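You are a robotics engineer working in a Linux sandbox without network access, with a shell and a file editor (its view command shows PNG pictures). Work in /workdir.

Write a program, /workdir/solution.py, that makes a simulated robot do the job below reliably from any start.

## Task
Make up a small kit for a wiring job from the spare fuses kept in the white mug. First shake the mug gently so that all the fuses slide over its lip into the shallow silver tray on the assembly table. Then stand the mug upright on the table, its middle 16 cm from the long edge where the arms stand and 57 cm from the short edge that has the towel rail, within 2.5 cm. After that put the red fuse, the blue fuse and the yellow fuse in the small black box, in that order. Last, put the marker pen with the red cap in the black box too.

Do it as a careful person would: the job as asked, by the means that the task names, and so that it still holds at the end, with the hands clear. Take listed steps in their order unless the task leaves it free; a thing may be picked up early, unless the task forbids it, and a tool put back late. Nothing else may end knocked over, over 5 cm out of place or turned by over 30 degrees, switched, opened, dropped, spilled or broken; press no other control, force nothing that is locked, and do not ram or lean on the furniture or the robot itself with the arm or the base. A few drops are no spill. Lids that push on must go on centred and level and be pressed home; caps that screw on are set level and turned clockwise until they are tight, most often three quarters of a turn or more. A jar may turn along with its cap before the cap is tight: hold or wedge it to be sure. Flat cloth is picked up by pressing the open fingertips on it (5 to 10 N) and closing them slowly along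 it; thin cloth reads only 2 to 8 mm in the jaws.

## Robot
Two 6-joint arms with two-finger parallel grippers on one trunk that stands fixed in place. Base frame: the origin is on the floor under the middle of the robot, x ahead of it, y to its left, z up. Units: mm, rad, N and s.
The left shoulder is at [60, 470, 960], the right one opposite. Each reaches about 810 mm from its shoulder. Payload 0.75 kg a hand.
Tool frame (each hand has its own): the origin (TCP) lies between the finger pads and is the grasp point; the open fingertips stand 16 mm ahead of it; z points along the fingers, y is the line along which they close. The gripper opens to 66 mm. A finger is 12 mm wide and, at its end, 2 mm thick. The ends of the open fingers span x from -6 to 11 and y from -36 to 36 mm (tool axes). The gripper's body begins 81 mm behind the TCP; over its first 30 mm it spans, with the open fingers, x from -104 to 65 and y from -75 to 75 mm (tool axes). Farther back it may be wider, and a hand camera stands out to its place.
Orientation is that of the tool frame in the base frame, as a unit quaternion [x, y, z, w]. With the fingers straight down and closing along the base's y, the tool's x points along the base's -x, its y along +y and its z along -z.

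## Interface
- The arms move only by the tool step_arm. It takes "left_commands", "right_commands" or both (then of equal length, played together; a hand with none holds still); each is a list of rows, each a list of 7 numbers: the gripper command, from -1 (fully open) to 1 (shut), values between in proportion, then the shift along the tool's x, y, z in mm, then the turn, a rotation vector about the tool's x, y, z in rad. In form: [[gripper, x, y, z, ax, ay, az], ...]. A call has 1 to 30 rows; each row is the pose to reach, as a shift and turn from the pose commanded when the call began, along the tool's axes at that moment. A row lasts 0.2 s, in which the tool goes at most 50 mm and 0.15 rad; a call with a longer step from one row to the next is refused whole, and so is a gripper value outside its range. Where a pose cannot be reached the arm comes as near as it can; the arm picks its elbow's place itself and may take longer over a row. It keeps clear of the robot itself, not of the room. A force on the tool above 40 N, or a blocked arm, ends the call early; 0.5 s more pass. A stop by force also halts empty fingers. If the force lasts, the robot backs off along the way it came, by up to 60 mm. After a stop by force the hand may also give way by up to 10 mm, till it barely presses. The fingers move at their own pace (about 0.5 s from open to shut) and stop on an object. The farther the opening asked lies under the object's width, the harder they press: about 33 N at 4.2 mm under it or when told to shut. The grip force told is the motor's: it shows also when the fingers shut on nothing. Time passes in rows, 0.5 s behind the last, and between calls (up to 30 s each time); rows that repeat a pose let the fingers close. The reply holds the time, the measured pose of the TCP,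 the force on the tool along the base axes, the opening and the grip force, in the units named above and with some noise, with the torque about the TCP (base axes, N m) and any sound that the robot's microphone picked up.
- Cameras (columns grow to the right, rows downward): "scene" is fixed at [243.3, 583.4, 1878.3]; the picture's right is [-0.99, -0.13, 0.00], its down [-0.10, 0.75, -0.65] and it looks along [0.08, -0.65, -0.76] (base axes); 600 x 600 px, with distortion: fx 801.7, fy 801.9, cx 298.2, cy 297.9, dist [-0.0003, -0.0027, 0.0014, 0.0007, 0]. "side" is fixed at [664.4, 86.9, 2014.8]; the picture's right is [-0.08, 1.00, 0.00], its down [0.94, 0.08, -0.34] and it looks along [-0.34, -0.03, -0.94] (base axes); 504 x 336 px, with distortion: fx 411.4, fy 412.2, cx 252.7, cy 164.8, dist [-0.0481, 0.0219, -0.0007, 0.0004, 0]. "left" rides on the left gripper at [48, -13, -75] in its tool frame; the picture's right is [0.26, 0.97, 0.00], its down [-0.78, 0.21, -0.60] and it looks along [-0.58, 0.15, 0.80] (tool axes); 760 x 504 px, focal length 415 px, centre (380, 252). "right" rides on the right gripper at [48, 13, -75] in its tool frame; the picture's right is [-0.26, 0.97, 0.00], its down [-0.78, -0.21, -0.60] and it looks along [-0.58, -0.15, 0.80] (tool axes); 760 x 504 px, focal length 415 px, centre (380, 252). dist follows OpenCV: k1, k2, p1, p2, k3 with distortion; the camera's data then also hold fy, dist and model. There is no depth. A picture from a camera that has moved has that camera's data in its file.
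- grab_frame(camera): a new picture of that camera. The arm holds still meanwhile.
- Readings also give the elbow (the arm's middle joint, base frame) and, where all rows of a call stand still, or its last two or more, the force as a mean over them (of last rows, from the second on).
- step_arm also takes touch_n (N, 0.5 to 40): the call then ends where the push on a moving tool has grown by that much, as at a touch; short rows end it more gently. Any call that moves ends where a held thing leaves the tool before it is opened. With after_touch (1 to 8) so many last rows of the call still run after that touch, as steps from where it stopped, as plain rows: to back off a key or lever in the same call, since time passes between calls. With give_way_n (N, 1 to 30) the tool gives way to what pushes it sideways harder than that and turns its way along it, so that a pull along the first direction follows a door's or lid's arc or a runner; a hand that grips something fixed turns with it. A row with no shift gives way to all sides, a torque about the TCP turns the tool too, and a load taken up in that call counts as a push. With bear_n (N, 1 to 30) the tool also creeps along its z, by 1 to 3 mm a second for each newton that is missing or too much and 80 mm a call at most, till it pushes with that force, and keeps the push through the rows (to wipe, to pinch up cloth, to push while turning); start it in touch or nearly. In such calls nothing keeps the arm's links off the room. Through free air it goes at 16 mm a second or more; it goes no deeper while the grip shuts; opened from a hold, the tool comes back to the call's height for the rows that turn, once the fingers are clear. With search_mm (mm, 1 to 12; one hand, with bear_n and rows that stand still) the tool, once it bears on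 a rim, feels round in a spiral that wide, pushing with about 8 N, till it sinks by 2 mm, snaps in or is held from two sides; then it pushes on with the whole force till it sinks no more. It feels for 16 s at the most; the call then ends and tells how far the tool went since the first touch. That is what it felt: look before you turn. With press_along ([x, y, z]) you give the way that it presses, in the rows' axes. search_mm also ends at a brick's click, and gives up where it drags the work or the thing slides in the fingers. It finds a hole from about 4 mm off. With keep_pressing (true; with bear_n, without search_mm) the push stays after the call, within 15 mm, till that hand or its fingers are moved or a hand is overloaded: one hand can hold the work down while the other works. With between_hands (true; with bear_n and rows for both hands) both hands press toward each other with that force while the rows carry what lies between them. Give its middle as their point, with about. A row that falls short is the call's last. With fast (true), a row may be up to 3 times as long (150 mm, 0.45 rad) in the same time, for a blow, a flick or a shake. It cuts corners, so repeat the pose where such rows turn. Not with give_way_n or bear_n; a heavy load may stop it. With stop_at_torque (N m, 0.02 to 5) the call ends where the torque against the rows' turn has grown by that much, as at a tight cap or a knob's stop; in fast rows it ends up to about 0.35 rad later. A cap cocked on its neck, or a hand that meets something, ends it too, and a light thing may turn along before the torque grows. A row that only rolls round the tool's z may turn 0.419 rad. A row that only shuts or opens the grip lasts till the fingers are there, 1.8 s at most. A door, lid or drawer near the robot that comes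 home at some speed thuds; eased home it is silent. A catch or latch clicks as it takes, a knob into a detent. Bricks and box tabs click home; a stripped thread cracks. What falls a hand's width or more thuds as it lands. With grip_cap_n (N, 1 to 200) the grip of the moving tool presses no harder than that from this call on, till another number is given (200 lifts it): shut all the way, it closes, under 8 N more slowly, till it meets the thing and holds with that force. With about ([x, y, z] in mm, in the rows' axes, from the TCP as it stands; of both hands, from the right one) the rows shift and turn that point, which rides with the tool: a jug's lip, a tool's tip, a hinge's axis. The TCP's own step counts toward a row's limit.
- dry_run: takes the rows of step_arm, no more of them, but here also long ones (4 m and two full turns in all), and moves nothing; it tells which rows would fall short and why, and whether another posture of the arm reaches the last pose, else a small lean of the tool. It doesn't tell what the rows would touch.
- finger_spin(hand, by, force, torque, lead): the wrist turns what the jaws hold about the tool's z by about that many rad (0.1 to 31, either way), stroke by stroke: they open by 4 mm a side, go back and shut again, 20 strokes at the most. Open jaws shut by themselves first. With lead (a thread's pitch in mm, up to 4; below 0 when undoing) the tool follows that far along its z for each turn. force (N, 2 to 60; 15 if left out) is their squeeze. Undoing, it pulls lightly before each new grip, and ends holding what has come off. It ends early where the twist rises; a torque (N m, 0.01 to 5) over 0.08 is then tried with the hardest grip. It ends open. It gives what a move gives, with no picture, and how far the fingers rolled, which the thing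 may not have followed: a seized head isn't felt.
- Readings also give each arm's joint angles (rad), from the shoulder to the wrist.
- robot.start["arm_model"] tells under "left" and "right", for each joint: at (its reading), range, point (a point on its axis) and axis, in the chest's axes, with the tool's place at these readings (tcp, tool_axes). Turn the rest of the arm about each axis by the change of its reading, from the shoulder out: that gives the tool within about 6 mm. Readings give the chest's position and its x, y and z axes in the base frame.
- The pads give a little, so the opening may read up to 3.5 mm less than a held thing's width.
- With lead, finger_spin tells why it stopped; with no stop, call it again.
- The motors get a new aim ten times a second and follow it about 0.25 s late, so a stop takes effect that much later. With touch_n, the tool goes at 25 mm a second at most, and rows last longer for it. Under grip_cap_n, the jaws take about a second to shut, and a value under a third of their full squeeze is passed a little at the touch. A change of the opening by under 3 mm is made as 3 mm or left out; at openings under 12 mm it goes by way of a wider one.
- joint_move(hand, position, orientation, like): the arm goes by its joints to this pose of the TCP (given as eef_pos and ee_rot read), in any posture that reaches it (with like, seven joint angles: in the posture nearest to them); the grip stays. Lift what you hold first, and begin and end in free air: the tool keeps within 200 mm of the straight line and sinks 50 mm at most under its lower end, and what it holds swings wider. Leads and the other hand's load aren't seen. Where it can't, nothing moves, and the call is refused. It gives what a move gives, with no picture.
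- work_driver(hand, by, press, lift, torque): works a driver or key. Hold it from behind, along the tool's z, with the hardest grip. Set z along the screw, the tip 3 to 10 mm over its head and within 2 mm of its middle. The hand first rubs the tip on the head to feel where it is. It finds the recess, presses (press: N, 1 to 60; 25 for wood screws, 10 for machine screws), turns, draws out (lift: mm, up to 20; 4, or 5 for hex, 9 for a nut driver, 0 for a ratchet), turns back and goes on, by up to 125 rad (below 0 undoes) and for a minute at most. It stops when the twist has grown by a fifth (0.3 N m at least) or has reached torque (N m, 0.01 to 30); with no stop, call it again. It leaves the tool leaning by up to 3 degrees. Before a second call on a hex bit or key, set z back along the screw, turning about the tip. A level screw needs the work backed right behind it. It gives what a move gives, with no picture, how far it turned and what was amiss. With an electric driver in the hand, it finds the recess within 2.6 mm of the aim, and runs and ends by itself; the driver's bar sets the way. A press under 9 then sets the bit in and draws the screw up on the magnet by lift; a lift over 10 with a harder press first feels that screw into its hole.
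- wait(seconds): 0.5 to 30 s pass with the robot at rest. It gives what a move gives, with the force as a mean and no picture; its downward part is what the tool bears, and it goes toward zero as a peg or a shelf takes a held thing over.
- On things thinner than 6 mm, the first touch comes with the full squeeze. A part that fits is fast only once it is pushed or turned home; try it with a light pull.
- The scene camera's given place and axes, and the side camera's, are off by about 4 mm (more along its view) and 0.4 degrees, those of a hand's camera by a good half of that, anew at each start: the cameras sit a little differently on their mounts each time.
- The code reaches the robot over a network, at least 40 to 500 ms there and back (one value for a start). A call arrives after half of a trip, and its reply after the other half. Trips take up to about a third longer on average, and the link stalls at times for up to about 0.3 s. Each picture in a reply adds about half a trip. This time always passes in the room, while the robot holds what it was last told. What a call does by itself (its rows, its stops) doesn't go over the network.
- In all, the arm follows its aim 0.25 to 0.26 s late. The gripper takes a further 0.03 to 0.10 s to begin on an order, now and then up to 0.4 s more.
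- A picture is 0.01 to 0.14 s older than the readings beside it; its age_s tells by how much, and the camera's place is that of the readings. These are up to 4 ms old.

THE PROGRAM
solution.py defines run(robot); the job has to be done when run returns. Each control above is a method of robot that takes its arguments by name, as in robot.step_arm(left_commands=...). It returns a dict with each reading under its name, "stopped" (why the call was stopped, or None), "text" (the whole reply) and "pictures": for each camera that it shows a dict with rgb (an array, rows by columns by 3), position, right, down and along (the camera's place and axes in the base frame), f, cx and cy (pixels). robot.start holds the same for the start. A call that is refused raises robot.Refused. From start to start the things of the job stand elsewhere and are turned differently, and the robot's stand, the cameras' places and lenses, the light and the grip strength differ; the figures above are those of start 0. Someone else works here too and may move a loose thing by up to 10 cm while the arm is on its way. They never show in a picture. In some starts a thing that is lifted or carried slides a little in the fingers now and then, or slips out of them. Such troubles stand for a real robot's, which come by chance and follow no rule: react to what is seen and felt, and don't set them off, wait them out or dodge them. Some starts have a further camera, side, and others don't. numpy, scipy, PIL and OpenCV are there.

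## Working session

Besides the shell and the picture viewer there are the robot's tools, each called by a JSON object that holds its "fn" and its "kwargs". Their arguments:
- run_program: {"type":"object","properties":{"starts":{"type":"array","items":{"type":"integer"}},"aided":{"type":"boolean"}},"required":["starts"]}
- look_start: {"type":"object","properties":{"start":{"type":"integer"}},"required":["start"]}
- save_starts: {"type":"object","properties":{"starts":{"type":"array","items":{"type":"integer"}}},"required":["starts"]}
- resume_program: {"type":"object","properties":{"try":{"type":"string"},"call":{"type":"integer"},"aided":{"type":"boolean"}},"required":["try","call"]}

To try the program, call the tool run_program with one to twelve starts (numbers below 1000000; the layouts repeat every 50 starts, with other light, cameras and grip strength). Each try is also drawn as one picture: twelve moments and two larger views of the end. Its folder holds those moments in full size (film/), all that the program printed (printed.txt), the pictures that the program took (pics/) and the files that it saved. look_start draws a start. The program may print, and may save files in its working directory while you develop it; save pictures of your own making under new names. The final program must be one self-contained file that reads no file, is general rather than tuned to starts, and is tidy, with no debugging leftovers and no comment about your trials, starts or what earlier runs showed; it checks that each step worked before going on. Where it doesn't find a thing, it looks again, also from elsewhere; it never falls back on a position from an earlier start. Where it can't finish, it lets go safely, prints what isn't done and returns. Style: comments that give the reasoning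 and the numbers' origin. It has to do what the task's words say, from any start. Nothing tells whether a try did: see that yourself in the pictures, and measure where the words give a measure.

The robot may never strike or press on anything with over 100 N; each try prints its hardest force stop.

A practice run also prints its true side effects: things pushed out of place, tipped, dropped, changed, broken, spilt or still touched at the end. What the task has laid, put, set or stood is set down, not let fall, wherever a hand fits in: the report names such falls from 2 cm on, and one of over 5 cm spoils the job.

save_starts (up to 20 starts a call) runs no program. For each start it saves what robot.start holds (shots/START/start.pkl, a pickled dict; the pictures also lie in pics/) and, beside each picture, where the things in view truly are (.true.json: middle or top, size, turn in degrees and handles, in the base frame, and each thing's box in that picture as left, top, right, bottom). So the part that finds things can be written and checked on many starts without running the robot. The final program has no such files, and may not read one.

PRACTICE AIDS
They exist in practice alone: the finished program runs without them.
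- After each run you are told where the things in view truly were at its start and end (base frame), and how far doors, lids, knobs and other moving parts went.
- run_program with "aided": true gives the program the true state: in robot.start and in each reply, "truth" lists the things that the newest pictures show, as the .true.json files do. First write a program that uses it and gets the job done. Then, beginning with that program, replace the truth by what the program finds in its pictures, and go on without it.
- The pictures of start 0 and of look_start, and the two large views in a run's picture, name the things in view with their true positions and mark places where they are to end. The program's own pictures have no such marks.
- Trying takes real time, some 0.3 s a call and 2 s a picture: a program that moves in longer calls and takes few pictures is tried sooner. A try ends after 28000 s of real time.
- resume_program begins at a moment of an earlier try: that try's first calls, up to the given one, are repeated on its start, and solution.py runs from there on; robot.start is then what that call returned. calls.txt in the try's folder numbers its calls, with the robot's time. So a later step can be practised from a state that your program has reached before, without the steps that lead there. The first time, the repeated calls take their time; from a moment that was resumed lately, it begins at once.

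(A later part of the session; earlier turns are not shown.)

```bash
cd /workdir && cat src/60_job.py
```

```text
# ----------------------------------------------------------------------------------- the job

FROM_LONG_EDGE, FROM_SHORT_EDGE = 160.0, 570.0
# True fits have a quality of about 0.8 and chance ones of 0.5. Less will do where a thing is expected.
SURE, FOUND, FAINT = 0.76, 0.64, 0.57
RISKY = 15.0    # the cost of a plan that all but touches something
# How far a hand's camera stands from a thing to find it, and how slanted it looks. The mug shows its
# handle best from aside; into the tray and the box one looks as steeply as the arm can.
SIGHTS = {"mug": (260, 43 * DEGREE), "tray": (260, 10 * DEGREE), "box": (260, 0), "pen": (250, 20 * DEGREE)}


class Job:
    """The right hand fills the box; the mug goes to the hand that can pour it more easily.

    Each step is written as one go that starts from whatever state it finds and returns True once it
    has seen its result; `persist` repeats it after a setback.
    """

    def __init__(self, robot):
        self.robot = robot
        self.left, self.right = self.arms = Arm(robot, "left"), Arm(robot, "right")
        self.things = {}           # the latest fit of everything that has been seen
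        self.setbacks = 0          # within the present step
        self.tried = []            # the ways in which that step has gone at a fuse
        self.mug_spot = None       # where the mug belongs, as the fixed camera sees it
        self.mug_goal = None       # the pose to set it down in, as the hand that holds it sees it
        self.drift = 0 * UP        # how far that hand's readings are off the fixed camera's
        self.stances = []          # those that the mug has gone through, to go back the same way
        self.tray_spot = 0 * UP    # where the tray belongs, once it is filled

    def persist(self, step, goes=30):
        self.setbacks, self.tried, troubled = 0, [], False
        for _ in range(goes):
            try:
                if troubled:
                    self.recover()
                troubled = False
                if step():
                    return True
            except (Setback, self.robot.Refused) as trouble:
                print("Setback:", trouble)
                self.setbacks, troubled = self.setbacks + 1, True
        return False

    def recover(self):
        """Takes stock of what each hand still holds, and gets it out from among things."""
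        for arm in self.arms:
            arm.set_opening(arm.opening, arm.force)
            if arm.held and arm.width < 3:
                place, axes = arm.load_pose()
                self.things[arm.held] = Fit(np.r_[place[:2], self.things[arm.held].place[2]], heading_of(axes[:, 0]))
                arm.held = None
            if not arm.held and arm.opening == 0 and arm.width > 2:
                arm.set_opening(arm.width + 10)
            stopped, arm.stopped = arm.stopped, False
            if stopped and arm.at[2] < 0.8:
                arm.fold()
            arm.withdraw()

    # Moving about

    def planner(self, arm, without=()):
        other = self.left if arm is self.right else self.right
        solids = hand_solids(other.place, other.axes)
        for name, fit in self.things.items():
            if name in PARTS and name not in (*without, arm.held, other.held):
                solids += solids_of(name, *pose_of(name, fit))
        return Planner(arm, solids, min(self.setbacks, 4))

    def grasp(self, arm, name, without=()):
        return self.planner(arm, [name, *without]).grasp(name, self.things[name])

    def travel(self, arm, place, axes):
        if length(place - arm.place) > 15 or length(rotvec(arm.axes.T @ axes)) > 0.1:
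            arm.follow(self.planner(arm).route(place, axes), 20 if arm.held else 35)

    def park(self, *arms):
        """In front of its shoulder and well over the table, a hand hides nothing from the fixed cameras."""
        for arm in arms:
            self.travel(arm, np.r_[300, arm.shoulder[1], TABLE + 240], tool_axes(0, np.pi / 2))

    def steer(self, arm, name, plan, stations):
        """Closes in on a planned pose at a thing, and returns that pose as corrected at each station."""
        place, axes = plan.place, rot(arm.tilt) @ plan.axes if name in LOOSE else plan.axes
        self.travel(arm, place + way_back(axes, plan.rise, stations[0] + 15), axes)
        if not arm.held:
            arm.set_opening(plan.opening)
        for station, doubt in zip(stations, (1, 0.4)):
            arm.way_out = place + way_back(axes, plan.rise, stations[0]), axes, plan.rise
            arm.line(place + way_back(axes, plan.rise, station), axes, 8)
            view, last = arm.look(), self.things[name]
            if arm.held == "pen":
                load = place + axes @ arm.grip[0], axes @ arm.grip[1]
                self.check_grip(arm, view)
                place, axes = arm.holding_at(*load)
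            fit = refine(self.masked(view, name, arm.tilt), name, last, 9 * doubt, 6 * DEGREE * doubt,
                         lift=1 + 4 * doubt, tilt=(5 if name in FUSES else 2.5) * DEGREE * doubt)
            if name in FUSES and doubt == 1 and fit.quality < 0.85:    # from so near, the true pose fits to 0.9
                fit = max(fit, find_fuse(view, name, self.room_at(last.place)) or fit, key=lambda fit: fit.score)
            moved = length((fit.place - last.place)[:2]) > 5 + 30 * doubt
            if fit.seen < 0.2 and doubt < 1 and not moved:    # the fingers hide it by now
                break
            if moved or fit.quality < FAINT:
                raise Setback(f"the {name} isn't where it was")
            self.things[name], turn = fit, rotvec(pose_of(name, fit)[1] @ pose_of(name, last)[1].T)
            if name in LOOSE and length(turn) > 18 * DEGREE:
                raise Surprise(f"the {name} lies otherwise than it seemed")
            place, axes = fit.place + rot(turn * UP) @ (place - last.place), rot(turn * UP) @ axes
        return place, axes

    # Finding things

    def room_at(self, place):
        """The space that a fuse here lies in: the tray, the box or the table's near strip."""
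        edge = self.things["edge"]
        rooms = [room_in(name, self.things[name]) for name in SIZES]
        strip = Solid(edge.place + 130 * flat(edge.heading) + 50 * UP, (130, 1000, 50), axes=edge.axes)
        return next((room for room in rooms if gap(room, place) < 3), strip)

    def masked(self, view, name, tilt):
        """The view with all that may hide this thing covered. What is loose doesn't show the camera's
        tilt error, so the known `tilt` is taken out for it."""
        for arm in self.arms:
            if arm.held:
                view.cover(arm.place + arm.load_points() @ arm.axes.T)
        if name in LOOSE:
            view.level(tilt)
            for container in SIZES:
                hide_walls(view, container, self.things[container])
        if name in FUSES:
            view.paint_over(FUSES[name], self.things[name].place)
        return view

    def view_from(self, arm, target, distance, slant):
        plan = self.planner(arm).viewpoint(target, distance, slant)
        self.travel(arm, plan.place, plan.axes)
        if not arm.held and arm.opening < OPEN:
            arm.set_opening(OPEN)
        return arm.look()

    def fixed_view(self, camera):
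        return View(self.robot.grab_frame(camera=camera)["pictures"][camera])

    def fixed_views(self):
        self.park(*self.arms)
        return (self.fixed_view(camera) for camera in ("scene", "side") if camera in self.robot.start["pictures"])

    def sweep(self):
        """Views of the table's near strip from the hands, one after the other."""
        for arm, y in ((self.right, -350), (self.right, -150), (self.right, 50), (self.left, 250)):
            self.park(*(other for other in self.arms if other is not arm))
            yield self.view_from(arm, np.array([self.things["edge"].place[0] + 130, y, TABLE]), 380, 25 * DEGREE)

    def pick_out(self, view, name, around, spans, tilt=0 * UP):
        """Notes where a thing is within these spans in x and y, and tells whether it was there at all."""
        headings = np.arange(0, 180 if name in SIZES else 360, 20 if name == "mug" else 10) * DEGREE
        tries = grid(*(np.arange(*span, 8) for span in spans), [TABLE + 9 * (name == "pen")], headings) + [*around[:2], 0, 0]
        pixels = self.masked(view, name, tilt).pixels(tries[:, :3])
        tries = tries[((pixels > 0) & (pixels < view.open.shape[::-1])).all(axis=1)]
        if len(tries):
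            fit = search(view, name, tries[:, :3], tries[:, 3])
            moved = fit.place - self.things.get(name, fit).place
            if fit.quality > (FAINT if name in self.things and length(moved) < 25 else FOUND) and fit.seen > 0.3:
                if name == "tray" and length(moved) > 45:    # it belongs where someone else has left it
                    self.tray_spot = self.tray_spot + moved
                self.things[name] = fit
                return True
        return False

    def survey(self, *names):
        """Finds things anywhere on the near half of the table."""
        for view in chain(self.fixed_views(), self.sweep()):
            names = [name for name in names if not self.pick_out(view, name, self.things["edge"].place, ((0, 400), (-640, 500)))]
            if not names:
                return
        raise Setback(f"can't find the {names[0]}")

    def locate(self, arm, name):
        """Finds a thing with a hand's camera, and returns a view that has it in the middle. Someone may
        have moved it by 10 cm since it was last seen."""
        for _ in range(3):
            last = self.things[name]
            view = self.view_from(arm, last.place, *SIGHTS[name])
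            if not self.pick_out(view, name, last.place, [(-128, 129)] * 2, arm.tilt):
                self.survey(name)
            elif length(self.things[name].place - last.place) < 40:
                arm.tilt = arm.tilt if name in LOOSE else self.things[name].tilt
                return view
        raise Setback(f"can't get a good look at the {name}")

    def fuses_in(self, container):
        """The names of the fuses that show in the tray or the box; their fits are noted."""
        view, names = self.locate(self.right, container), []
        view.level(self.right.tilt)
        hide_walls(view, container, self.things[container])
        for name in FUSES:
            fuse = find_fuse(view, name, room_in(container, self.things[container]))
            if fuse and fuse.quality > FOUND:
                self.things[name] = fuse
                names.append(name)
        return names

    def check_grip(self, arm, view):
        """Measures how the mug or the pen sits in the fingers: it droops, and it may slide."""
        name, (place, axes) = arm.held, arm.load_pose()
        guess = fit_of(place, axes)
        if name == "mug":
            guess = guess._replace(place=arm.place + rot(-guess.tilt) @ (place - arm.place))
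        fit = refine(view, name, guess, 5, 4 * DEGREE, 4, 12 * DEGREE)
        if fit.quality > 0.5 and (name == "mug" or length(np.cross(fit.place - place, axes[:, 0])) < 10):
            arm.take_on(name, *(pose_of(name, fit) if name == "pen" else apparent_pose(arm.place, fit)))

    def get_bearings(self):
        """Finds the table's two edges and the things on it."""
        self.things["edge"] = edge = max(map(find_long_edge, self.fixed_views()), key=lambda fit: fit.quality)
        self.survey("mug", "tray", "box", "pen")
        # No fixed camera shows the corner with the towel rail well; it lies somewhat left of the left
        # shoulder. It is found from above, and measured from so near that the hand's errors hardly count.
        place = edge.place + self.left.shoulder[1] * flat(edge.heading + np.pi / 2)
        self.travel(self.left, place + (-25, (90, 190, 10)[self.setbacks % 3], 240), tool_axes(5 * DEGREE, np.pi / 2))
        tries = grid(range(-40, 41, 5), range(-20, 441, 5), [0], np.arange(-6, 7, 2) * DEGREE) + [*place, edge.heading]
        far = search(self.left.look(), "corner", tries[:, :3], tries[:, 3], tilt=1.5 * DEGREE)
        guess = Fit(np.r_[far.place[:2], TABLE], edge.heading)
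        if far.quality < FOUND or abs((far.place - edge.place) @ flat(edge.heading)) > 30:    # as the rail's corner is
            raise Setback("can't find the table's corner")
        self.travel(self.left, guess.place + (0, -30, 70), tool_axes(45 * DEGREE, np.pi / 2))
        corner, mug = refine(self.left.look(), "corner", guess, 15, 3 * DEGREE), self.things["mug"]
        if corner.quality < FOUND:
            raise Setback("the table's corner doesn't show from near")
        out, along = flat(edge.heading), flat(edge.heading + np.pi / 2)
        off = ((FROM_LONG_EDGE - (mug.place - edge.place) @ out) * out
               + ((corner.place - mug.place) @ along - FROM_SHORT_EDGE) * along)
        # The two cameras' errors alone come to as much as 24 mm, so less is no sign of the mug being off.
        self.mug_spot = mug.place + off * ramp(length(off), 24, 34)
        return True

    # The mug

    def mug_shift(self):
        """How far the mug has to move. Its handle doesn't show from afar when it is in front of the
        mug, so the heading that was last known stands."""
        heading = self.things["mug"].heading
        self.survey("mug", "tray")
        mug = self.things["mug"] = self.things["mug"]._replace(heading=heading)
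        # Part of the 25 mm allowed may be spent on keeping clear of the tray.
        offsets = grid(range(-12, 13, 3), range(-12, 13, 3), [0])
        tray = solids_of("tray", *pose_of("tray", self.things["tray"]))
        cost = crowding(tray, outline("mug"), self.mug_spot + offsets, np.eye(3), room=12) + (length(offsets) / 8) ** 2
        return self.mug_spot + offsets[cost.argmin()] - mug.place

    def mug_cost(self, arm, shift, to_pour):
        """How hard it would be for this arm to take the mug, to pour if asked, and to set it down."""
        mug, twin = self.things["mug"], copy(arm)
        planner = Planner(twin, self.planner(arm, ["mug"]).solids)
        plan = planner.handle(mug)
        twin.place, twin.axes, twin.width = plan.place, plan.axes, 10
        twin.take_on("mug", *pose_of("mug", mug))
        cost = plan.cost + planner.path_cost(twin.joints(plan.place + shift, plan.axes)[None, None], 0)[0] / 4
        return cost + (planner.pour(upright_stance(mug.place + shift, mug.heading), self.things["tray"])[1] if to_pour else 0)

    def take_mug(self, shift, to_pour=False):
        """Lifts the mug by its handle and holds it over its place, `shift` away. Returns the arm."""
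        arm, stood = min(self.arms, key=lambda arm: self.mug_cost(arm, shift, to_pour)), self.things["mug"].place
        self.locate(arm, "mug")
        if length((self.things["mug"].place - stood)[:2]) > 28:
            raise Setback("the mug has been moved")
        plan = self.planner(arm, ["mug"]).handle(self.things["mug"])
        place, axes = self.steer(arm, "mug", plan, (80, 40))
        mug = self.things["mug"]
        if arm.press(place, axes, -axes[:, 2]) > 10:
            raise Setback("a finger didn't get through the handle")
        arm.set_opening(0)
        if not 5 < arm.width < 18:    # the handle is 9 to 12 mm thick
            raise Setback("the fingers missed the handle")
        seen, leaning = apparent_pose(arm.place, mug)
        arm.take_on("mug", seen, leaning)
        self.mug_goal, self.drift = (seen + shift, leaning), np.clip(mug.place - stood, -20, 20)
        self.stances, arm.way_out = [upright_stance(mug.place - self.drift, mug.heading)], None
        arm.line(arm.place + 60 * UP, axes, 6)
        self.check_grip(arm, arm.look())
        self.swing_mug(arm, upright_stance(mug.place - self.drift + shift, mug.heading), 12)
        del self.stances[0]
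        return arm

    def swing_mug(self, arm, stance, pace, **options):
        places, axes = mug_poses(np.linspace(self.stances[-1], stance, 25)[1:])
        arm.follow(arm.joints(*arm.holding_at(places + self.drift, axes)), pace, **options)
        self.stances.append(stance)

    def set_mug_down(self, arm):
        """Swings the mug back by way of the stance that the shaking began from, and stands it up."""
        while len(self.stances) > 1:
            earlier = self.stances[:-1][:2]
            self.swing_mug(arm, earlier[-1], 12)
            self.stances = earlier
        self.check_grip(arm, arm.look())
        place, axes = arm.holding_at(*self.mug_goal)
        arm.line(place + 30 * UP, axes, 8)
        arm.way_out = place + 50 * UP, axes, 0
        if arm.press(place - 8 * UP, axes) > 27:
            self.mug_goal = self.mug_goal[0] + 8 * flat(heading_of(place - self.things["tray"].place)), self.mug_goal[1]
            raise Setback("something is in the mug's way")
        arm.set_opening(0, force=4, rows=6)    # a slack grip lets it settle on its foot
        self.things["mug"] = Fit(np.r_[arm.load_pose()[0][:2], TABLE], heading_of(self.mug_goal[1][:, 0]))
        arm.held, arm.way_out = None, (arm.place - 80 * axes[:, 2], axes, 0)
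        arm.set_opening(34)    # the inner finger is then halfway between the handle and the wall
        arm.withdraw()

    def tray_stays(self, arm, first):
        """Whether the tray's edges still show as in the first view, where the arm doesn't hide them."""
        view, first = self.fixed_view("scene"), copy(first)
        arm.hide_in(view)
        first.open = view.open
        (before, _), (now, _) = (one.quality(SHAPES["tray"], *pose_of("tray", self.things["tray"]), 1.5) for one in (first, view))
        return before - now < 0.22

    def pour(self):
        """Shakes the mug out over the tray, as long as that is seen to stay put, and sets it down."""
        for arm in self.arms:
            if arm.held:
                self.set_mug_down(arm)
        if "shaken" in self.tried:
            self.park(self.left)
            # A fuse that still doesn't show after a second shaking isn't in the mug either.
            if len(self.fuses_in("tray")) == len(FUSES) or self.tried.count("shaken") > 1:
                self.tray_spot = self.things["tray"].place
                return True
        shift, first = self.mug_shift(), self.fixed_view("scene")
        arm = self.take_mug(shift, to_pour=True)
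        stances, _ = self.planner(arm).pour(self.stances[-1], self.things["tray"])
        self.swing_mug(arm, stances[0], 12)
        for stance in stances[1:]:
            if self.tried.count("alarm") < 3 and not self.tray_stays(arm, first):    # three in a row are false
                self.tried.append("alarm")
                raise Setback("the tray seems to have been moved")
            self.swing_mug(arm, stance, 4, wobble=6 * flat(stance[2]))
        self.tried.append("shaken")
        return False

    def stand_mug(self):
        """Checks that the mug stands at its place, and stands it there if not."""
        for arm in self.arms:
            if arm.held:
                self.set_mug_down(arm)
        shift = self.mug_shift()
        if length(shift) > 12:
            self.take_mug(shift)
        return length(shift) <= 12

    # The box

    def take(self, arm, name, plan):
        """Lifts a fuse or the pen."""
        place, axes = self.steer(arm, name, plan, (70, 30))
        if arm.press(place - 2 * UP, axes) > 9:
            raise Setback(f"a finger landed beside the {name} on something else")
        arm.set_opening(0, force=25 if name == "pen" else 15, rows=6)
        # The pads give by up to 3.5 mm. With a wall or a second fuse in them, the width is none of the thing's own.
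        if not any(-3.6 < arm.width - width < 2 for width in WIDTHS[name]) or arm.width > plan.opening - 2:
            raise Setback(f"the fingers didn't close on the {name} alone")
        arm.take_on(name, *pose_of(name, self.things[name]))
        arm.withdraw()
        if arm.width < 3:
            raise Setback(f"the {name} slipped out")

    def put(self, arm, container):
        """Lays what the hand holds on the floor of the tray or the box."""
        name = arm.held
        if self.setbacks and self.tried[-1:] == ["put"]:
            self.locate(arm, container)
        self.tried.append("put")
        fit = self.things[container]
        plan = self.planner(arm).drop(container, fit, self.right.shoulder if container == "tray" else fit.place)
        rim = SIZES[container][2] - FLOOR
        place, axes = self.steer(arm, container, plan, (rim + 40, rim + 14))
        # The pen may come to rest on a fuse that stands on edge, and a fuse on two flat ones.
        if arm.press(place - 4 * UP, axes) > (32 if name == "pen" else 22):
            raise Setback(f"the {name} didn't get down into the {container}")
        self.things[name], arm.held = fit_of(*arm.load_pose()), None
        self.tried.append("let go")
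        arm.set_opening(plan.opening)
        if container == "box" and plan.opening < 20:    # a fuse left on edge would be in the pen's way: tip it over
            arm.line(arm.place + 10 * UP, axes, 5)
            arm.line(arm.place + np.copysign(16, (fit.place - place) @ axes[:, 1]) * axes[:, 1], axes, 5)
        arm.withdraw()

    def draw_out(self, arm, name, plan, shift):
        """Draws a fuse away from the walls under the shut fingertips."""
        place, axes = self.steer(arm, name, plan._replace(opening=44), (70, 35))    # shut, they would hide it
        arm.set_opening(0)
        height = np.ptp(outline(name) @ self.things[name].axes[2])
        short, free = arm.press(place - FUSE_BODY[2] * UP, axes), arm.trail()
        if short > height + 9:
            raise Setback(f"the fingertips didn't get down to the {name}")
        if short > 3:    # on the tray's floor they would drag the tray along
            arm.line(arm.place - 7 * UP, axes, 4)    # that presses with some 7 N
        arm.line(arm.place + shift, axes, 4)
        arm.line(arm.place + 2 * UP, axes, 4, trail=free)
        arm.way_out = arm.place + way_back(axes, RISE, 70), axes, RISE
        arm.withdraw()

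    def slide_tray(self, wanted):
        """Slides the tray by its wall, as nearly by `wanted` as the things round it and the table's edge
        allow. Tells whether that gained anything."""
        arm, tray, edge = self.right, self.things["tray"], self.things["edge"]
        self.locate(arm, "pen")
        plan, staying = self.planner(arm).wall(tray, wanted), self.planner(arm, ["tray", *FUSES]).solids
        shifts = grid(range(-100, 101, 5), range(-100, 101, 5), [0])
        cost = length(shifts - wanted) / 10 + strain(arm.joints(plan.place + shifts, plan.axes))
        cost += 100 * ((tray.place + shifts - edge.place) @ flat(edge.heading) < 100)    # half its diagonal
        for way in (shifts / 2, shifts):
            cost += crowding(staying, outline("tray"), tray.place + way, rot(tray.heading * UP), room=8)
            cost += crowding(staying, arm.points(plan.opening), plan.place + way, plan.axes, room=3)
        shift = shifts[cost.argmin()]
        if length(wanted - shift) > length(wanted) - 15 or plan.cost > RISKY:
            return False
        place, axes = self.steer(arm, "tray", plan, (70, 30))
        if arm.press(place, axes) > 8:
            raise Setback("a finger landed on the tray's rim")
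        arm.set_opening(0, force=15, rows=6)
        if not 2 < arm.width < 6:
            raise Setback("the fingers missed the tray's wall")
        arm.line(arm.place + shift, arm.axes, 5)
        arm.way_out = arm.place + way_back(axes, plan.rise, 70), axes, plan.rise
        self.things["tray"] = tray._replace(place=tray.place + shift)
        arm.set_opening(plan.opening)
        arm.withdraw()
        return True

    def put_tray_back(self):
        self.locate(self.right, "tray")
        off = self.tray_spot - self.things["tray"].place
        if length(off) > 25:
            self.slide_tray(off)
        return length(off) <= 25

    def fetch_fuse(self, name):
        """Looks for this fuse and goes at it, anew if a nearer look shows that it lies otherwise."""
        lying = self.fuses_in("tray")
        if name not in lying:
            top = max(lying, key=lambda other: self.things[other].place[2], default=None)
            if top and self.things[top].place[2] > self.things["tray"].place[2] + FLOOR + FUSE_BODY[2]:
                name = top    # it may lie under that one
            else:
                self.find_lost(name)
        self.park(self.left)
        for _ in range(3):
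            try:
                return self.get_at(name, lying)
            except Surprise:
                for arm in self.arms:
                    arm.withdraw()
        raise Setback(f"can't make out how the {name} lies")

    def get_at(self, name, lying):
        """Takes this fuse; or, if it lies badly, does what makes it easiest to take next time."""
        fit, ways = self.things[name], []
        covered = [other for other in lying if 3 < (self.things[other].place - fit.place)[2]
                   and length((self.things[other].place - fit.place)[:2]) < 25]
        nearer = (self.right.shoulder - fit.place) * (1, 1, 0)
        for arm, detour in ((self.right, 0), (self.left, 6)):
            plan = self.grasp(arm, name)
            ways.append((plan.cost + detour + 10 * len(covered), "take", arm, name, plan))
            if name not in lying or (ways[0][0] < 6 and not self.tried):
                continue
            # Beyond 660 mm the hand has to lean so far that the walls are in its way.
            if arm is self.right and length(nearer) > 660 and self.slide_tray(100 * nearer / length(nearer)):
                return
            for other in set(lying) - {name}:
                if length(self.things[other].place - fit.place) < 60:
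                    plan = self.grasp(arm, other)
                    ways.append((plan.cost + self.grasp(self.right, name, [other]).cost + detour + 4, "take", arm, other, plan))
            shift = 30 * flat(heading_of(self.things["tray"].place - fit.place))
            plan = self.planner(arm, [name]).fingertip(fit, shift)
            ways.append((plan.cost + detour + 9, "draw", arm, name, plan, shift))
        ways = [way for way in ways if way[4].cost < 2 * RISKY]
        if not ways:
            raise Setback(f"there is no safe way to get at the {name}")
        _, action, arm, *details = way = min(ways, key=lambda way: way[0] + 4 * self.tried.count(way[1:4]))
        self.tried.append(way[1:4])
        self.park(*(other for other in self.arms if other is not arm))
        (self.take if action == "take" else self.draw_out)(arm, *details)

    def find_lost(self, name):
        """Looks for a fuse on the table: first where it was last known, then all along. Other things
        there have its colour too, so only a good fit counts."""
        last = self.things.get(name, self.things["tray"])
        for view in chain([self.view_from(self.right, last.place, 300, 20 * DEGREE)], self.sweep()):
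            for other in ("pen", "box"):
                place, axes = pose_of(other, self.things[other])
                view.cover(place + outline(other) @ axes.T, 12)
            fit = find_fuse(view, name, self.room_at(self.things["edge"].place))
            if fit and fit.quality > SURE:
                self.things[name] = fit
                return
        raise Setback(f"can't find the {name}")

    def box_up(self, name):
        """Puts a fuse or the pen in the box, or checks that it is there."""
        for arm in self.arms:
            if arm.held:
                self.put(arm, "box" if arm is self.right and arm.held == name else "tray")
                return False
        self.park(self.left)
        boxed = self.fuses_in("box")
        if name in boxed:
            if self.tried:
                return True
            self.tried.append("again")    # it came along with an earlier one, so it goes in once more, in its turn
        elif name in FUSES:
            self.fetch_fuse(name)
            return False
        else:
            self.locate(self.right, name)
            box, (place, axes) = self.things["box"], pose_of(name, self.things[name])
            ends = place + np.outer((-1, 1), axes[:, 0]) * PEN_SIZE[0] / 2
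            # With an end on the rim, the pen would be 9 mm higher than that.
            if gap(room_in("box", box), ends).max() < 6 and ends[:, 2].max() < box.place[2] + BOX_SIZE[2] + 2:
                return True
        self.take(self.right, name, self.grasp(self.right, name))
        return False

    def clear_away(self):
        """Sets down whatever is still held, and takes both hands back."""
        self.recover()
        for arm in self.arms:
            if arm.held == "mug":
                self.set_mug_down(arm)
            elif arm.held:
                arm.press(np.r_[arm.place[:2], TABLE], arm.axes)
                arm.held, arm.way_out = None, (arm.place + 80 * UP, arm.axes, 0)
                arm.set_opening(arm.width + 10)
                arm.withdraw()
        self.park(*self.arms)
        return True


def run(robot):
    job = Job(robot)
    steps = [("find the table's edges and the things", job.get_bearings),
             ("shake the fuses into the tray", job.pour),
             ("stand the mug at its place", job.stand_mug),
             *[(f"put the {name} in the box", partial(job.box_up, name)) for name in FUSES],
             ("leave the tray at its place", job.put_tray_back),
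             ("put the pen in the box", partial(job.box_up, "pen")),
             ("check that the mug still stands at its place", job.stand_mug)]
    while steps and job.persist(steps[0][1]):
        steps.pop(0)
    job.persist(job.clear_away, goes=3)
    print("Not done: " + "; ".join(what for what, _ in steps) if steps else "All done.")
```

```bash
cd /workdir && cat src/00_head.py src/30_model.py src/40_arm.py
```

```text
"""Makes up a fuse kit: pours the fuses from the mug into the tray, stands the mug at its place,
and puts the red, the blue and the yellow fuse and then the marker pen into the black box.

Things are found by matching their outlines in the pictures: roughly with the fixed cameras, and
exactly with the camera of the hand that is about to touch them. A hand's readings are some
millimetres and degrees off, but its camera is off with it, so every last approach is steered by
that camera. Poses and paths are chosen against a simple model of the hand and of the things.

Units are mm, rad and N, in the base frame. A pose is a pair of a place and a matrix whose columns
are the axes. The sizes of the things and of the fingers were measured in calibrated pictures.
"""
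from collections import namedtuple
from copy import copy
from functools import partial
from itertools import chain

import cv2
import numpy as np
from scipy.spatial.transform import Rotation


# ------------------------------------------------------------- what the hand must keep clear of


def walls(size):
    """The four walls of a tray, thickened outward so that no finger slips through unnoticed."""
    outs = [flat(quarter * np.pi / 2) for quarter in range(4)]
    return [Solid(out * (size / 2 - WALL + 4) + size / 2 * UP, np.where(abs(out) > 0.5, 4, size / 2), 5, 10)
            for out in outs]


SIZES = {"tray": TRAY_SIZE, "box": BOX_SIZE}
PARTS = {
    **{name: [Solid(0 * UP, FUSE_BODY / 2 - 0.5, 3, 5), Solid((0, 16, 0), (11.5, BLADE / 2, 3.5), 3, 5)]
       for name in FUSES},
    "tray": walls(TRAY_SIZE),
    "box": walls(BOX_SIZE),
    "mug": [Solid(UP * MUG_HEIGHT / 2, UP * MUG_HEIGHT / 2, 18, 30, MUG_RADIUS), Solid((58, 0, 48), (19, 7, 37), 18, 30)],
    "pen": [Solid(0 * UP, PEN_SIZE / 2, 16, 20)],    # a knock may roll it off the table
    # The table, a little sunk since fingertips may touch it, and the other tools and parts, which
    # stand from 290 mm behind its edge on and are up to 150 mm tall.
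    "edge": [Solid((0, 0, -110), (2000, 2000, 100), 5, 20), Solid((590, 0, 50), (300, 2000, 100), 10, 4)],
}


def pose_of(name, fit):
    """The pose that a fit stands for. The round pen's roll about its own axis means nothing."""
    if name == "pen":
        along = fit.axes[:, 0]
        return fit.place, rot(heading_of(along) * UP) @ rot([0, -np.arcsin(along[2]), 0])
    return fit.place, fit.axes if name in FUSES else rot(fit.heading * UP)


def apparent_pose(tcp, fit):
    """A standing thing's pose with the lean that the hand's tilt error lends it."""
    return tcp + rot(fit.tilt) @ (fit.place - tcp), fit.axes


def fit_of(place, axes):
    tilt = np.cross(UP, axes[:, 2])
    tilt *= np.arctan2(length(tilt), axes[2, 2]) / (length(tilt) + 1e-9)
    return Fit(place, heading_of(rot(-tilt) @ axes[:, 0]), tilt)


def room_in(name, fit):
    """The space over the floor of the tray or the box, 100 mm high."""
    return Solid(fit.place + (FLOOR + 50) * UP, np.r_[SIZES[name][:2] / 2 - WALL, 50], axes=rot(fit.heading * UP))


def hide_walls(view, name, fit):
    """Covers those walls of the tray or the box that stand between the camera and its floor."""
    size = SIZES[name]
    for quarter in range(4):
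        out, along = flat(quarter * np.pi / 2), flat((quarter + 1) * np.pi / 2)
        corners = grid(abs(out) @ size / 2 - [0, WALL], np.array([-1, 1]) * (abs(along) @ size / 2), (0, size[2]))
        frame = rot(fit.heading * UP) @ np.c_[out, along, UP]
        if (view.eye - fit.place) @ frame[:, 0] > corners[:, 0].min():
            view.cover(fit.place + corners @ frame.T, 3)


def hand_points(opening, spare):
    """Points on the fingers, their rail, the wrist, and the housing on the hand's back, which is
    made larger by `spare` (tool frame)."""
    return np.vstack([finger_corners(opening, (0, 5, 10, 16, 23, 31, 42, 50, 58, 72)).reshape(-1, 3),
                      grid((-30, 33), range(-75, 76, 25), (-72, -105)), grid((-35, 35), (-35, 35), (-150, -200)),
                      grid(np.linspace(-104 - spare, -46, 4), (-25, 0, 25), (-88 + spare / 2, -130))])


def hand_solids(place, axes):
    """A hand as something for the other one to keep well away from."""
    return [Solid(place + axes @ middle, half, 45, 30, 0, axes)
            for middle, half in (((0, 0, -28), (25, 50, 44)), ((-20, 0, -140), (85, 75, 68)))]


def solids_of(name, place, axes):
    return [part._replace(middle=place + axes @ part.middle, axes=axes) for part in PARTS[name]]


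def crowding(solids, points, places, axes, room=0.0):
    """Cost of having these points at each pose; `room` widens all margins."""
    points = np.float32(places[:, None] + points @ np.swapaxes(axes, -1, -2))
    cost = np.zeros(len(places))
    for solid in solids:
        cost += solid.weight * np.maximum(1 - gap(solid, points).min(axis=1) / (solid.margin + room), 0) ** 2
    return cost


# ---------------------------------------------------------------------------------- the arms

UPPER_ARM, FOREARM, HAND = 305.9, 300.0, 200.0    # shoulder to elbow to wrist to TCP, from arm_model
OPEN = 66.0
FIRM = 19.0    # an upward force that is a touch for certain: in free air friction reads as 11 N at most


class Setback(Exception):
    """A step went wrong in a way that another go may mend."""


class Surprise(Setback):
    """From near, a thing turned out to lie otherwise than was planned for."""


def strain(joints):
    """Cost of postures. The hard limits lie a little inside the joints' ranges, clear of the straight
    wrist, and clear of the straight elbow, where friction reads as a large force."""
    _, shoulder, elbow, roll, wrist, spin = np.moveaxis(joints, -1, 0)
    cost = 0
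    for angle, easy, hard in ((elbow, 0.9, 0.5), (elbow, 2.2, 2.6), (shoulder, -0.4, -0.8), (shoulder, 1.15, 1.3),
                              (abs(roll), 1.6, 2.7), (wrist, 0.6, 0.3), (wrist, 2.0, 2.16), (abs(spin), 2.2, 2.95)):
        share = np.maximum((angle - easy) / (hard - easy), 0)
        cost = cost + 3 * np.minimum(share, 1) ** 2 + 100 * (share > 1) * share
    return cost


def lead(joints, sense):
    """How far each joint's aim has to be ahead of it to drive it in this sense, as measured by moving
    the joints to and fro. The shoulder's friction and its sag both grow with the wrist's reach."""
    reach = UPPER_ARM * np.sin(joints[1]) + FOREARM * np.sin(joints[1] + joints[2])
    return (sense * [2, 0.038 * reach, 7, 3, 3, 2] - [0, 0.08 * reach, 0, 0, 0, 0]) / 1000


class Arm:
    """One arm with its gripper and camera."""

    def __init__(self, robot, side):
        self.robot, self.side = robot, side
        self.shoulder = np.add(robot.start["chest position"], [60, 470 if side == "left" else -470, 0])
        self.read(robot.start)
        self.aim, self.opening, self.force = self.at, OPEN, 200
        self.way_out = None                  # what `withdraw` needs while the fingers are among things
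        self.stopped = False                 # whether the last move ended early
        self.sense = np.zeros(6)             # in which each joint was last driven
        self.held, self.grip = None, None    # the name of what is held and its pose in the tool frame
        picture = robot.start["pictures"][side]
        self.eye = self.axes.T @ (picture["position"] - self.place)
        self.eye_axes = np.array([picture["right"], picture["down"], picture["along"]]) @ self.axes
        self.housing = self.eye + grid((-8, 0, 8), (-8, 8), (-1, -9, -17)) @ self.eye_axes    # of the camera
        self.mount_errors = []
        self.tilt = 0 * UP                   # by which the hand's readings last made standing things lean

    def read(self, reply):
        self.place = np.array(reply[self.side + "_eef_pos"], float)
        self.axes = Rotation.from_quat(reply[self.side + "_ee_rot"]).as_matrix()
        self.width, self.elbow = reply[self.side + "_width"], np.array(reply[self.side + "_elbow"], float)
        self.at, self.upthrust = self.joints(self.place, self.axes), reply[self.side + "_contact_force"][2]

    def joints(self, places, axes):
        """Waist, shoulder, elbow, forearm roll, wrist pitch and tool roll for poses, elbow up."""
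        wrist = places - HAND * axes[..., 2] - self.shoulder
        cosine = (length(wrist) ** 2 - UPPER_ARM ** 2 - FOREARM ** 2) / (2 * UPPER_ARM * FOREARM)
        waist, elbow = heading_of(wrist), np.arccos(np.clip(cosine, -1, 1))
        shoulder = (np.arctan2(length(wrist[..., :2]), wrist[..., 2])
                    - np.arctan2(FOREARM * np.sin(elbow), UPPER_ARM + FOREARM * np.cos(elbow)))
        rest = np.swapaxes(tool_axes(waist, shoulder + elbow - np.pi / 2), -1, -2) @ axes
        return np.stack([waist, shoulder, elbow, heading_of(rest[..., 2]), np.arccos(np.clip(rest[..., 2, 2], -1, 1)),
                         np.arctan2(rest[..., 2, 1], -rest[..., 2, 0])], axis=-1)

    def poses(self, joints):
        waist, shoulder, elbow, roll, wrist, spin = np.moveaxis(joints, -1, 0)
        upper, fore = (tool_axes(waist, angle - np.pi / 2) for angle in (shoulder, shoulder + elbow))
        axes = fore @ tool_axes(roll, wrist - np.pi / 2) @ rot(np.multiply.outer(spin, UP))
        return self.shoulder + UPPER_ARM * upper[..., 2] + FOREARM * fore[..., 2] + HAND * axes[..., 2], axes

    def load_points(self):
        return self.grip[0] + outline(self.held) @ self.grip[1].T if self.held else np.zeros((0, 3))

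    def points(self, opening, spare=0):
        """The hand with its camera and what it holds (tool frame)."""
        return np.vstack([hand_points(opening, spare), self.housing, self.load_points()])

    def hide_in(self, view):
        """Covers the forearm, the hand and what it holds in another camera's view."""
        hand, link = self.points(self.width), 28 * grid((-1, 1), (-1, 1), (-1, 1))
        for part in (hand[hand[:, 2] > -60], hand[hand[:, 2] < -50]):
            view.cover(self.place + part @ self.axes.T, 8)
        view.cover(np.vstack([self.elbow + link, self.place - HAND * self.axes[:, 2] + link]), 8)

    def load_pose(self):
        return self.place + self.axes @ self.grip[0], self.axes @ self.grip[1]

    def take_on(self, name, place, axes):
        """Notes that the thing at this pose now moves with the hand."""
        self.held, self.grip = name, ((place - self.place) @ self.axes, self.axes.T @ axes)

    def holding_at(self, places, axes):
        """Tool poses that bring the held thing to these poses."""
        axes = axes @ self.grip[1].T
        return places - turned(axes, self.grip[0]), axes

    def send(self, aims, wobble=0 * UP, **options):
        """Plays these joint aims as rows, every other one shifted by `wobble` either way."""
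        for first in range(0, len(aims), 30):
            part = aims[first:first + 30]
            (origin, frame), (places, axes) = self.poses(self.aim), self.poses(part)
            places[:-1] += np.outer((-1) ** np.arange(len(part) - 1), wobble)
            rows = np.c_[np.full(len(part), 1 - 2 * self.opening / OPEN), (places - origin) @ frame, rotvec(frame.T @ axes)]
            reply = self.robot.step_arm(**{self.side + "_commands": rows.tolist()}, **options)
            self.read(reply)
            self.aim = part[-1]
            # A stop leaves the aim where the arm is; so does a row that falls short, without a word.
            sagged, _ = self.poses(self.aim - lead(self.at, np.zeros(6)))
            if reply["stopped"] or length(self.place - sagged) > 60:
                self.aim, self.sense, self.stopped = self.at, np.zeros(6), True
                raise Setback(f"the {self.side} arm was stopped: {reply['stopped'] or 'out of reach'}")

    def trail(self):
        """The soft joints trail their aims; this is the part of it that `lead` doesn't explain."""
        return self.aim - self.at - lead(self.at, self.sense)

    def follow(self, path, pace, trail=None, **options):
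        """Runs through joint angles at `pace` mm a row; slower where the elbow is nearly straight.
        The aims allow for the present trail, unless another is given."""
        aims, wanted, trail = [self.aim], self.at, self.trail() if trail is None else trail
        for joints in path:
            moves = abs(joints - wanted) > 0.002    # about 1 mm at the tool
            wanted, self.sense = np.where(moves, joints, wanted), np.where(moves, np.sign(joints - wanted), self.sense)
            aims.append(wanted + lead(wanted, self.sense) + trail)
        places, axes = self.poses(np.array(aims))
        shifts, turns = length(np.diff(places, axis=0)), length(rotvec(np.swapaxes(axes[:-1], 1, 2) @ axes[1:]))
        stretches = abs(np.diff(1 / np.maximum(np.array(aims)[:, 2], 0.2)))
        rows = np.r_[0, np.cumsum(np.max([shifts / pace, turns / min(pace / 120, 0.13), stretches / 0.09], axis=0) + 1e-6)]
        steps = np.linspace(0, rows[-1], int(rows[-1]) + 2)[1:]
        self.send(np.array([[np.interp(step, rows, column) for column in np.transpose(aims)]
                            for step in [*steps, steps[-1]]]), **options)

    def line(self, place, axes, pace=12.0, **options):
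        """Goes straight to a pose, as far as that can be reached."""
        turn = rotvec(self.axes.T @ axes)
        shares = np.linspace(0, 1, int(max(length(place - self.place) / 3, length(turn) / 0.03)) + 2)[1:, None]
        path = self.joints(self.place + shares * (place - self.place), self.axes @ rot(shares * turn))
        if path[:, 2].min() < min(0.3, self.at[2] - 0.05):
            raise Setback(f"the {self.side} arm can't reach that far")
        self.follow(path, pace, **options)

    def press(self, place, axes, back=UP):
        """Advances to a pose from the direction `back` until something is in the way, eases off
        there, and returns how far short it stayed.

        The force reading is mostly friction, so a touch is told by the tool staying behind. The arm
        gives by 1 to 2 N a mm, and stages of 7 mm keep a touch light.
        """
        distance, free = (self.place - place) @ back, self.trail()
        for left in np.linspace(distance, 0, int(abs(distance) / 7) + 2)[1:]:
            self.line(place + left * back, axes, 4)
            behind = (self.place - place) @ back - left
            easy = behind < 1.5 and self.upthrust < FIRM
            if self.upthrust > FIRM or (behind > 3.5 and not self.nudge(-back)):
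                break
            if easy:
                free = self.trail()
        short = (self.place - place) @ back
        if not easy:
            self.line(self.place + 1.5 * back, self.axes, 4, trail=free)
        return short

    def nudge(self, way):
        """Moves the aim on twice by 2.5 mm, and tells whether the tool followed."""
        start = self.place
        for _ in range(2):
            self.line(self.place + 2.5 * way, self.axes, 4)
            if self.upthrust > FIRM or (self.place - start) @ way > 1.2:
                return self.upthrust <= FIRM
        return False

    def withdraw(self):
        """Goes back out the way it came in, the first part of it straight up."""
        if self.way_out:
            (place, axes, rise), self.way_out = self.way_out, None
            if min(rise, place[2] - self.place[2]) > 10:
                self.line(self.place + min(rise, place[2] - self.place[2]) * UP, self.axes, 6)
            self.line(place, axes, 8)

    def fold(self):
        """Bends a nearly straight arm. Friction reads as the largest force where shoulder and elbow
        turn against each other, so they take turns: up by the one, then in by the other."""
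        self.way_out, upright = None, self.axes
        for turns in ((-0.2, -0.005), (0.005, 0.25)):
            place, axes = self.poses(self.at + [0, *turns, 0, 0, 0])
            self.follow([self.joints(place + HAND * (upright - axes)[:, 2], upright)], 8)

    def set_opening(self, opening, force=200, rows=4):
        self.opening, self.force = min(opening, OPEN), force
        self.send(np.tile(self.aim, (rows, 1)), grip_cap_n=force)

    def look(self):
        """A new view from the hand's camera. The open fingers in it show how the camera is mounted."""
        picture = self.robot.grab_frame(camera=self.side)["pictures"][self.side]
        if self.width > 40 and not self.held and len(self.mount_errors) < 4:
            self.mount_errors.append(mount_error(picture, self.place, self.axes, self.width))
        error = max(self.mount_errors, key=lambda found: found[1], default=[0 * UP])[0]
        return View({**picture, "position": picture["position"] - self.axes @ error}, (self.place, self.axes, self.width))
```

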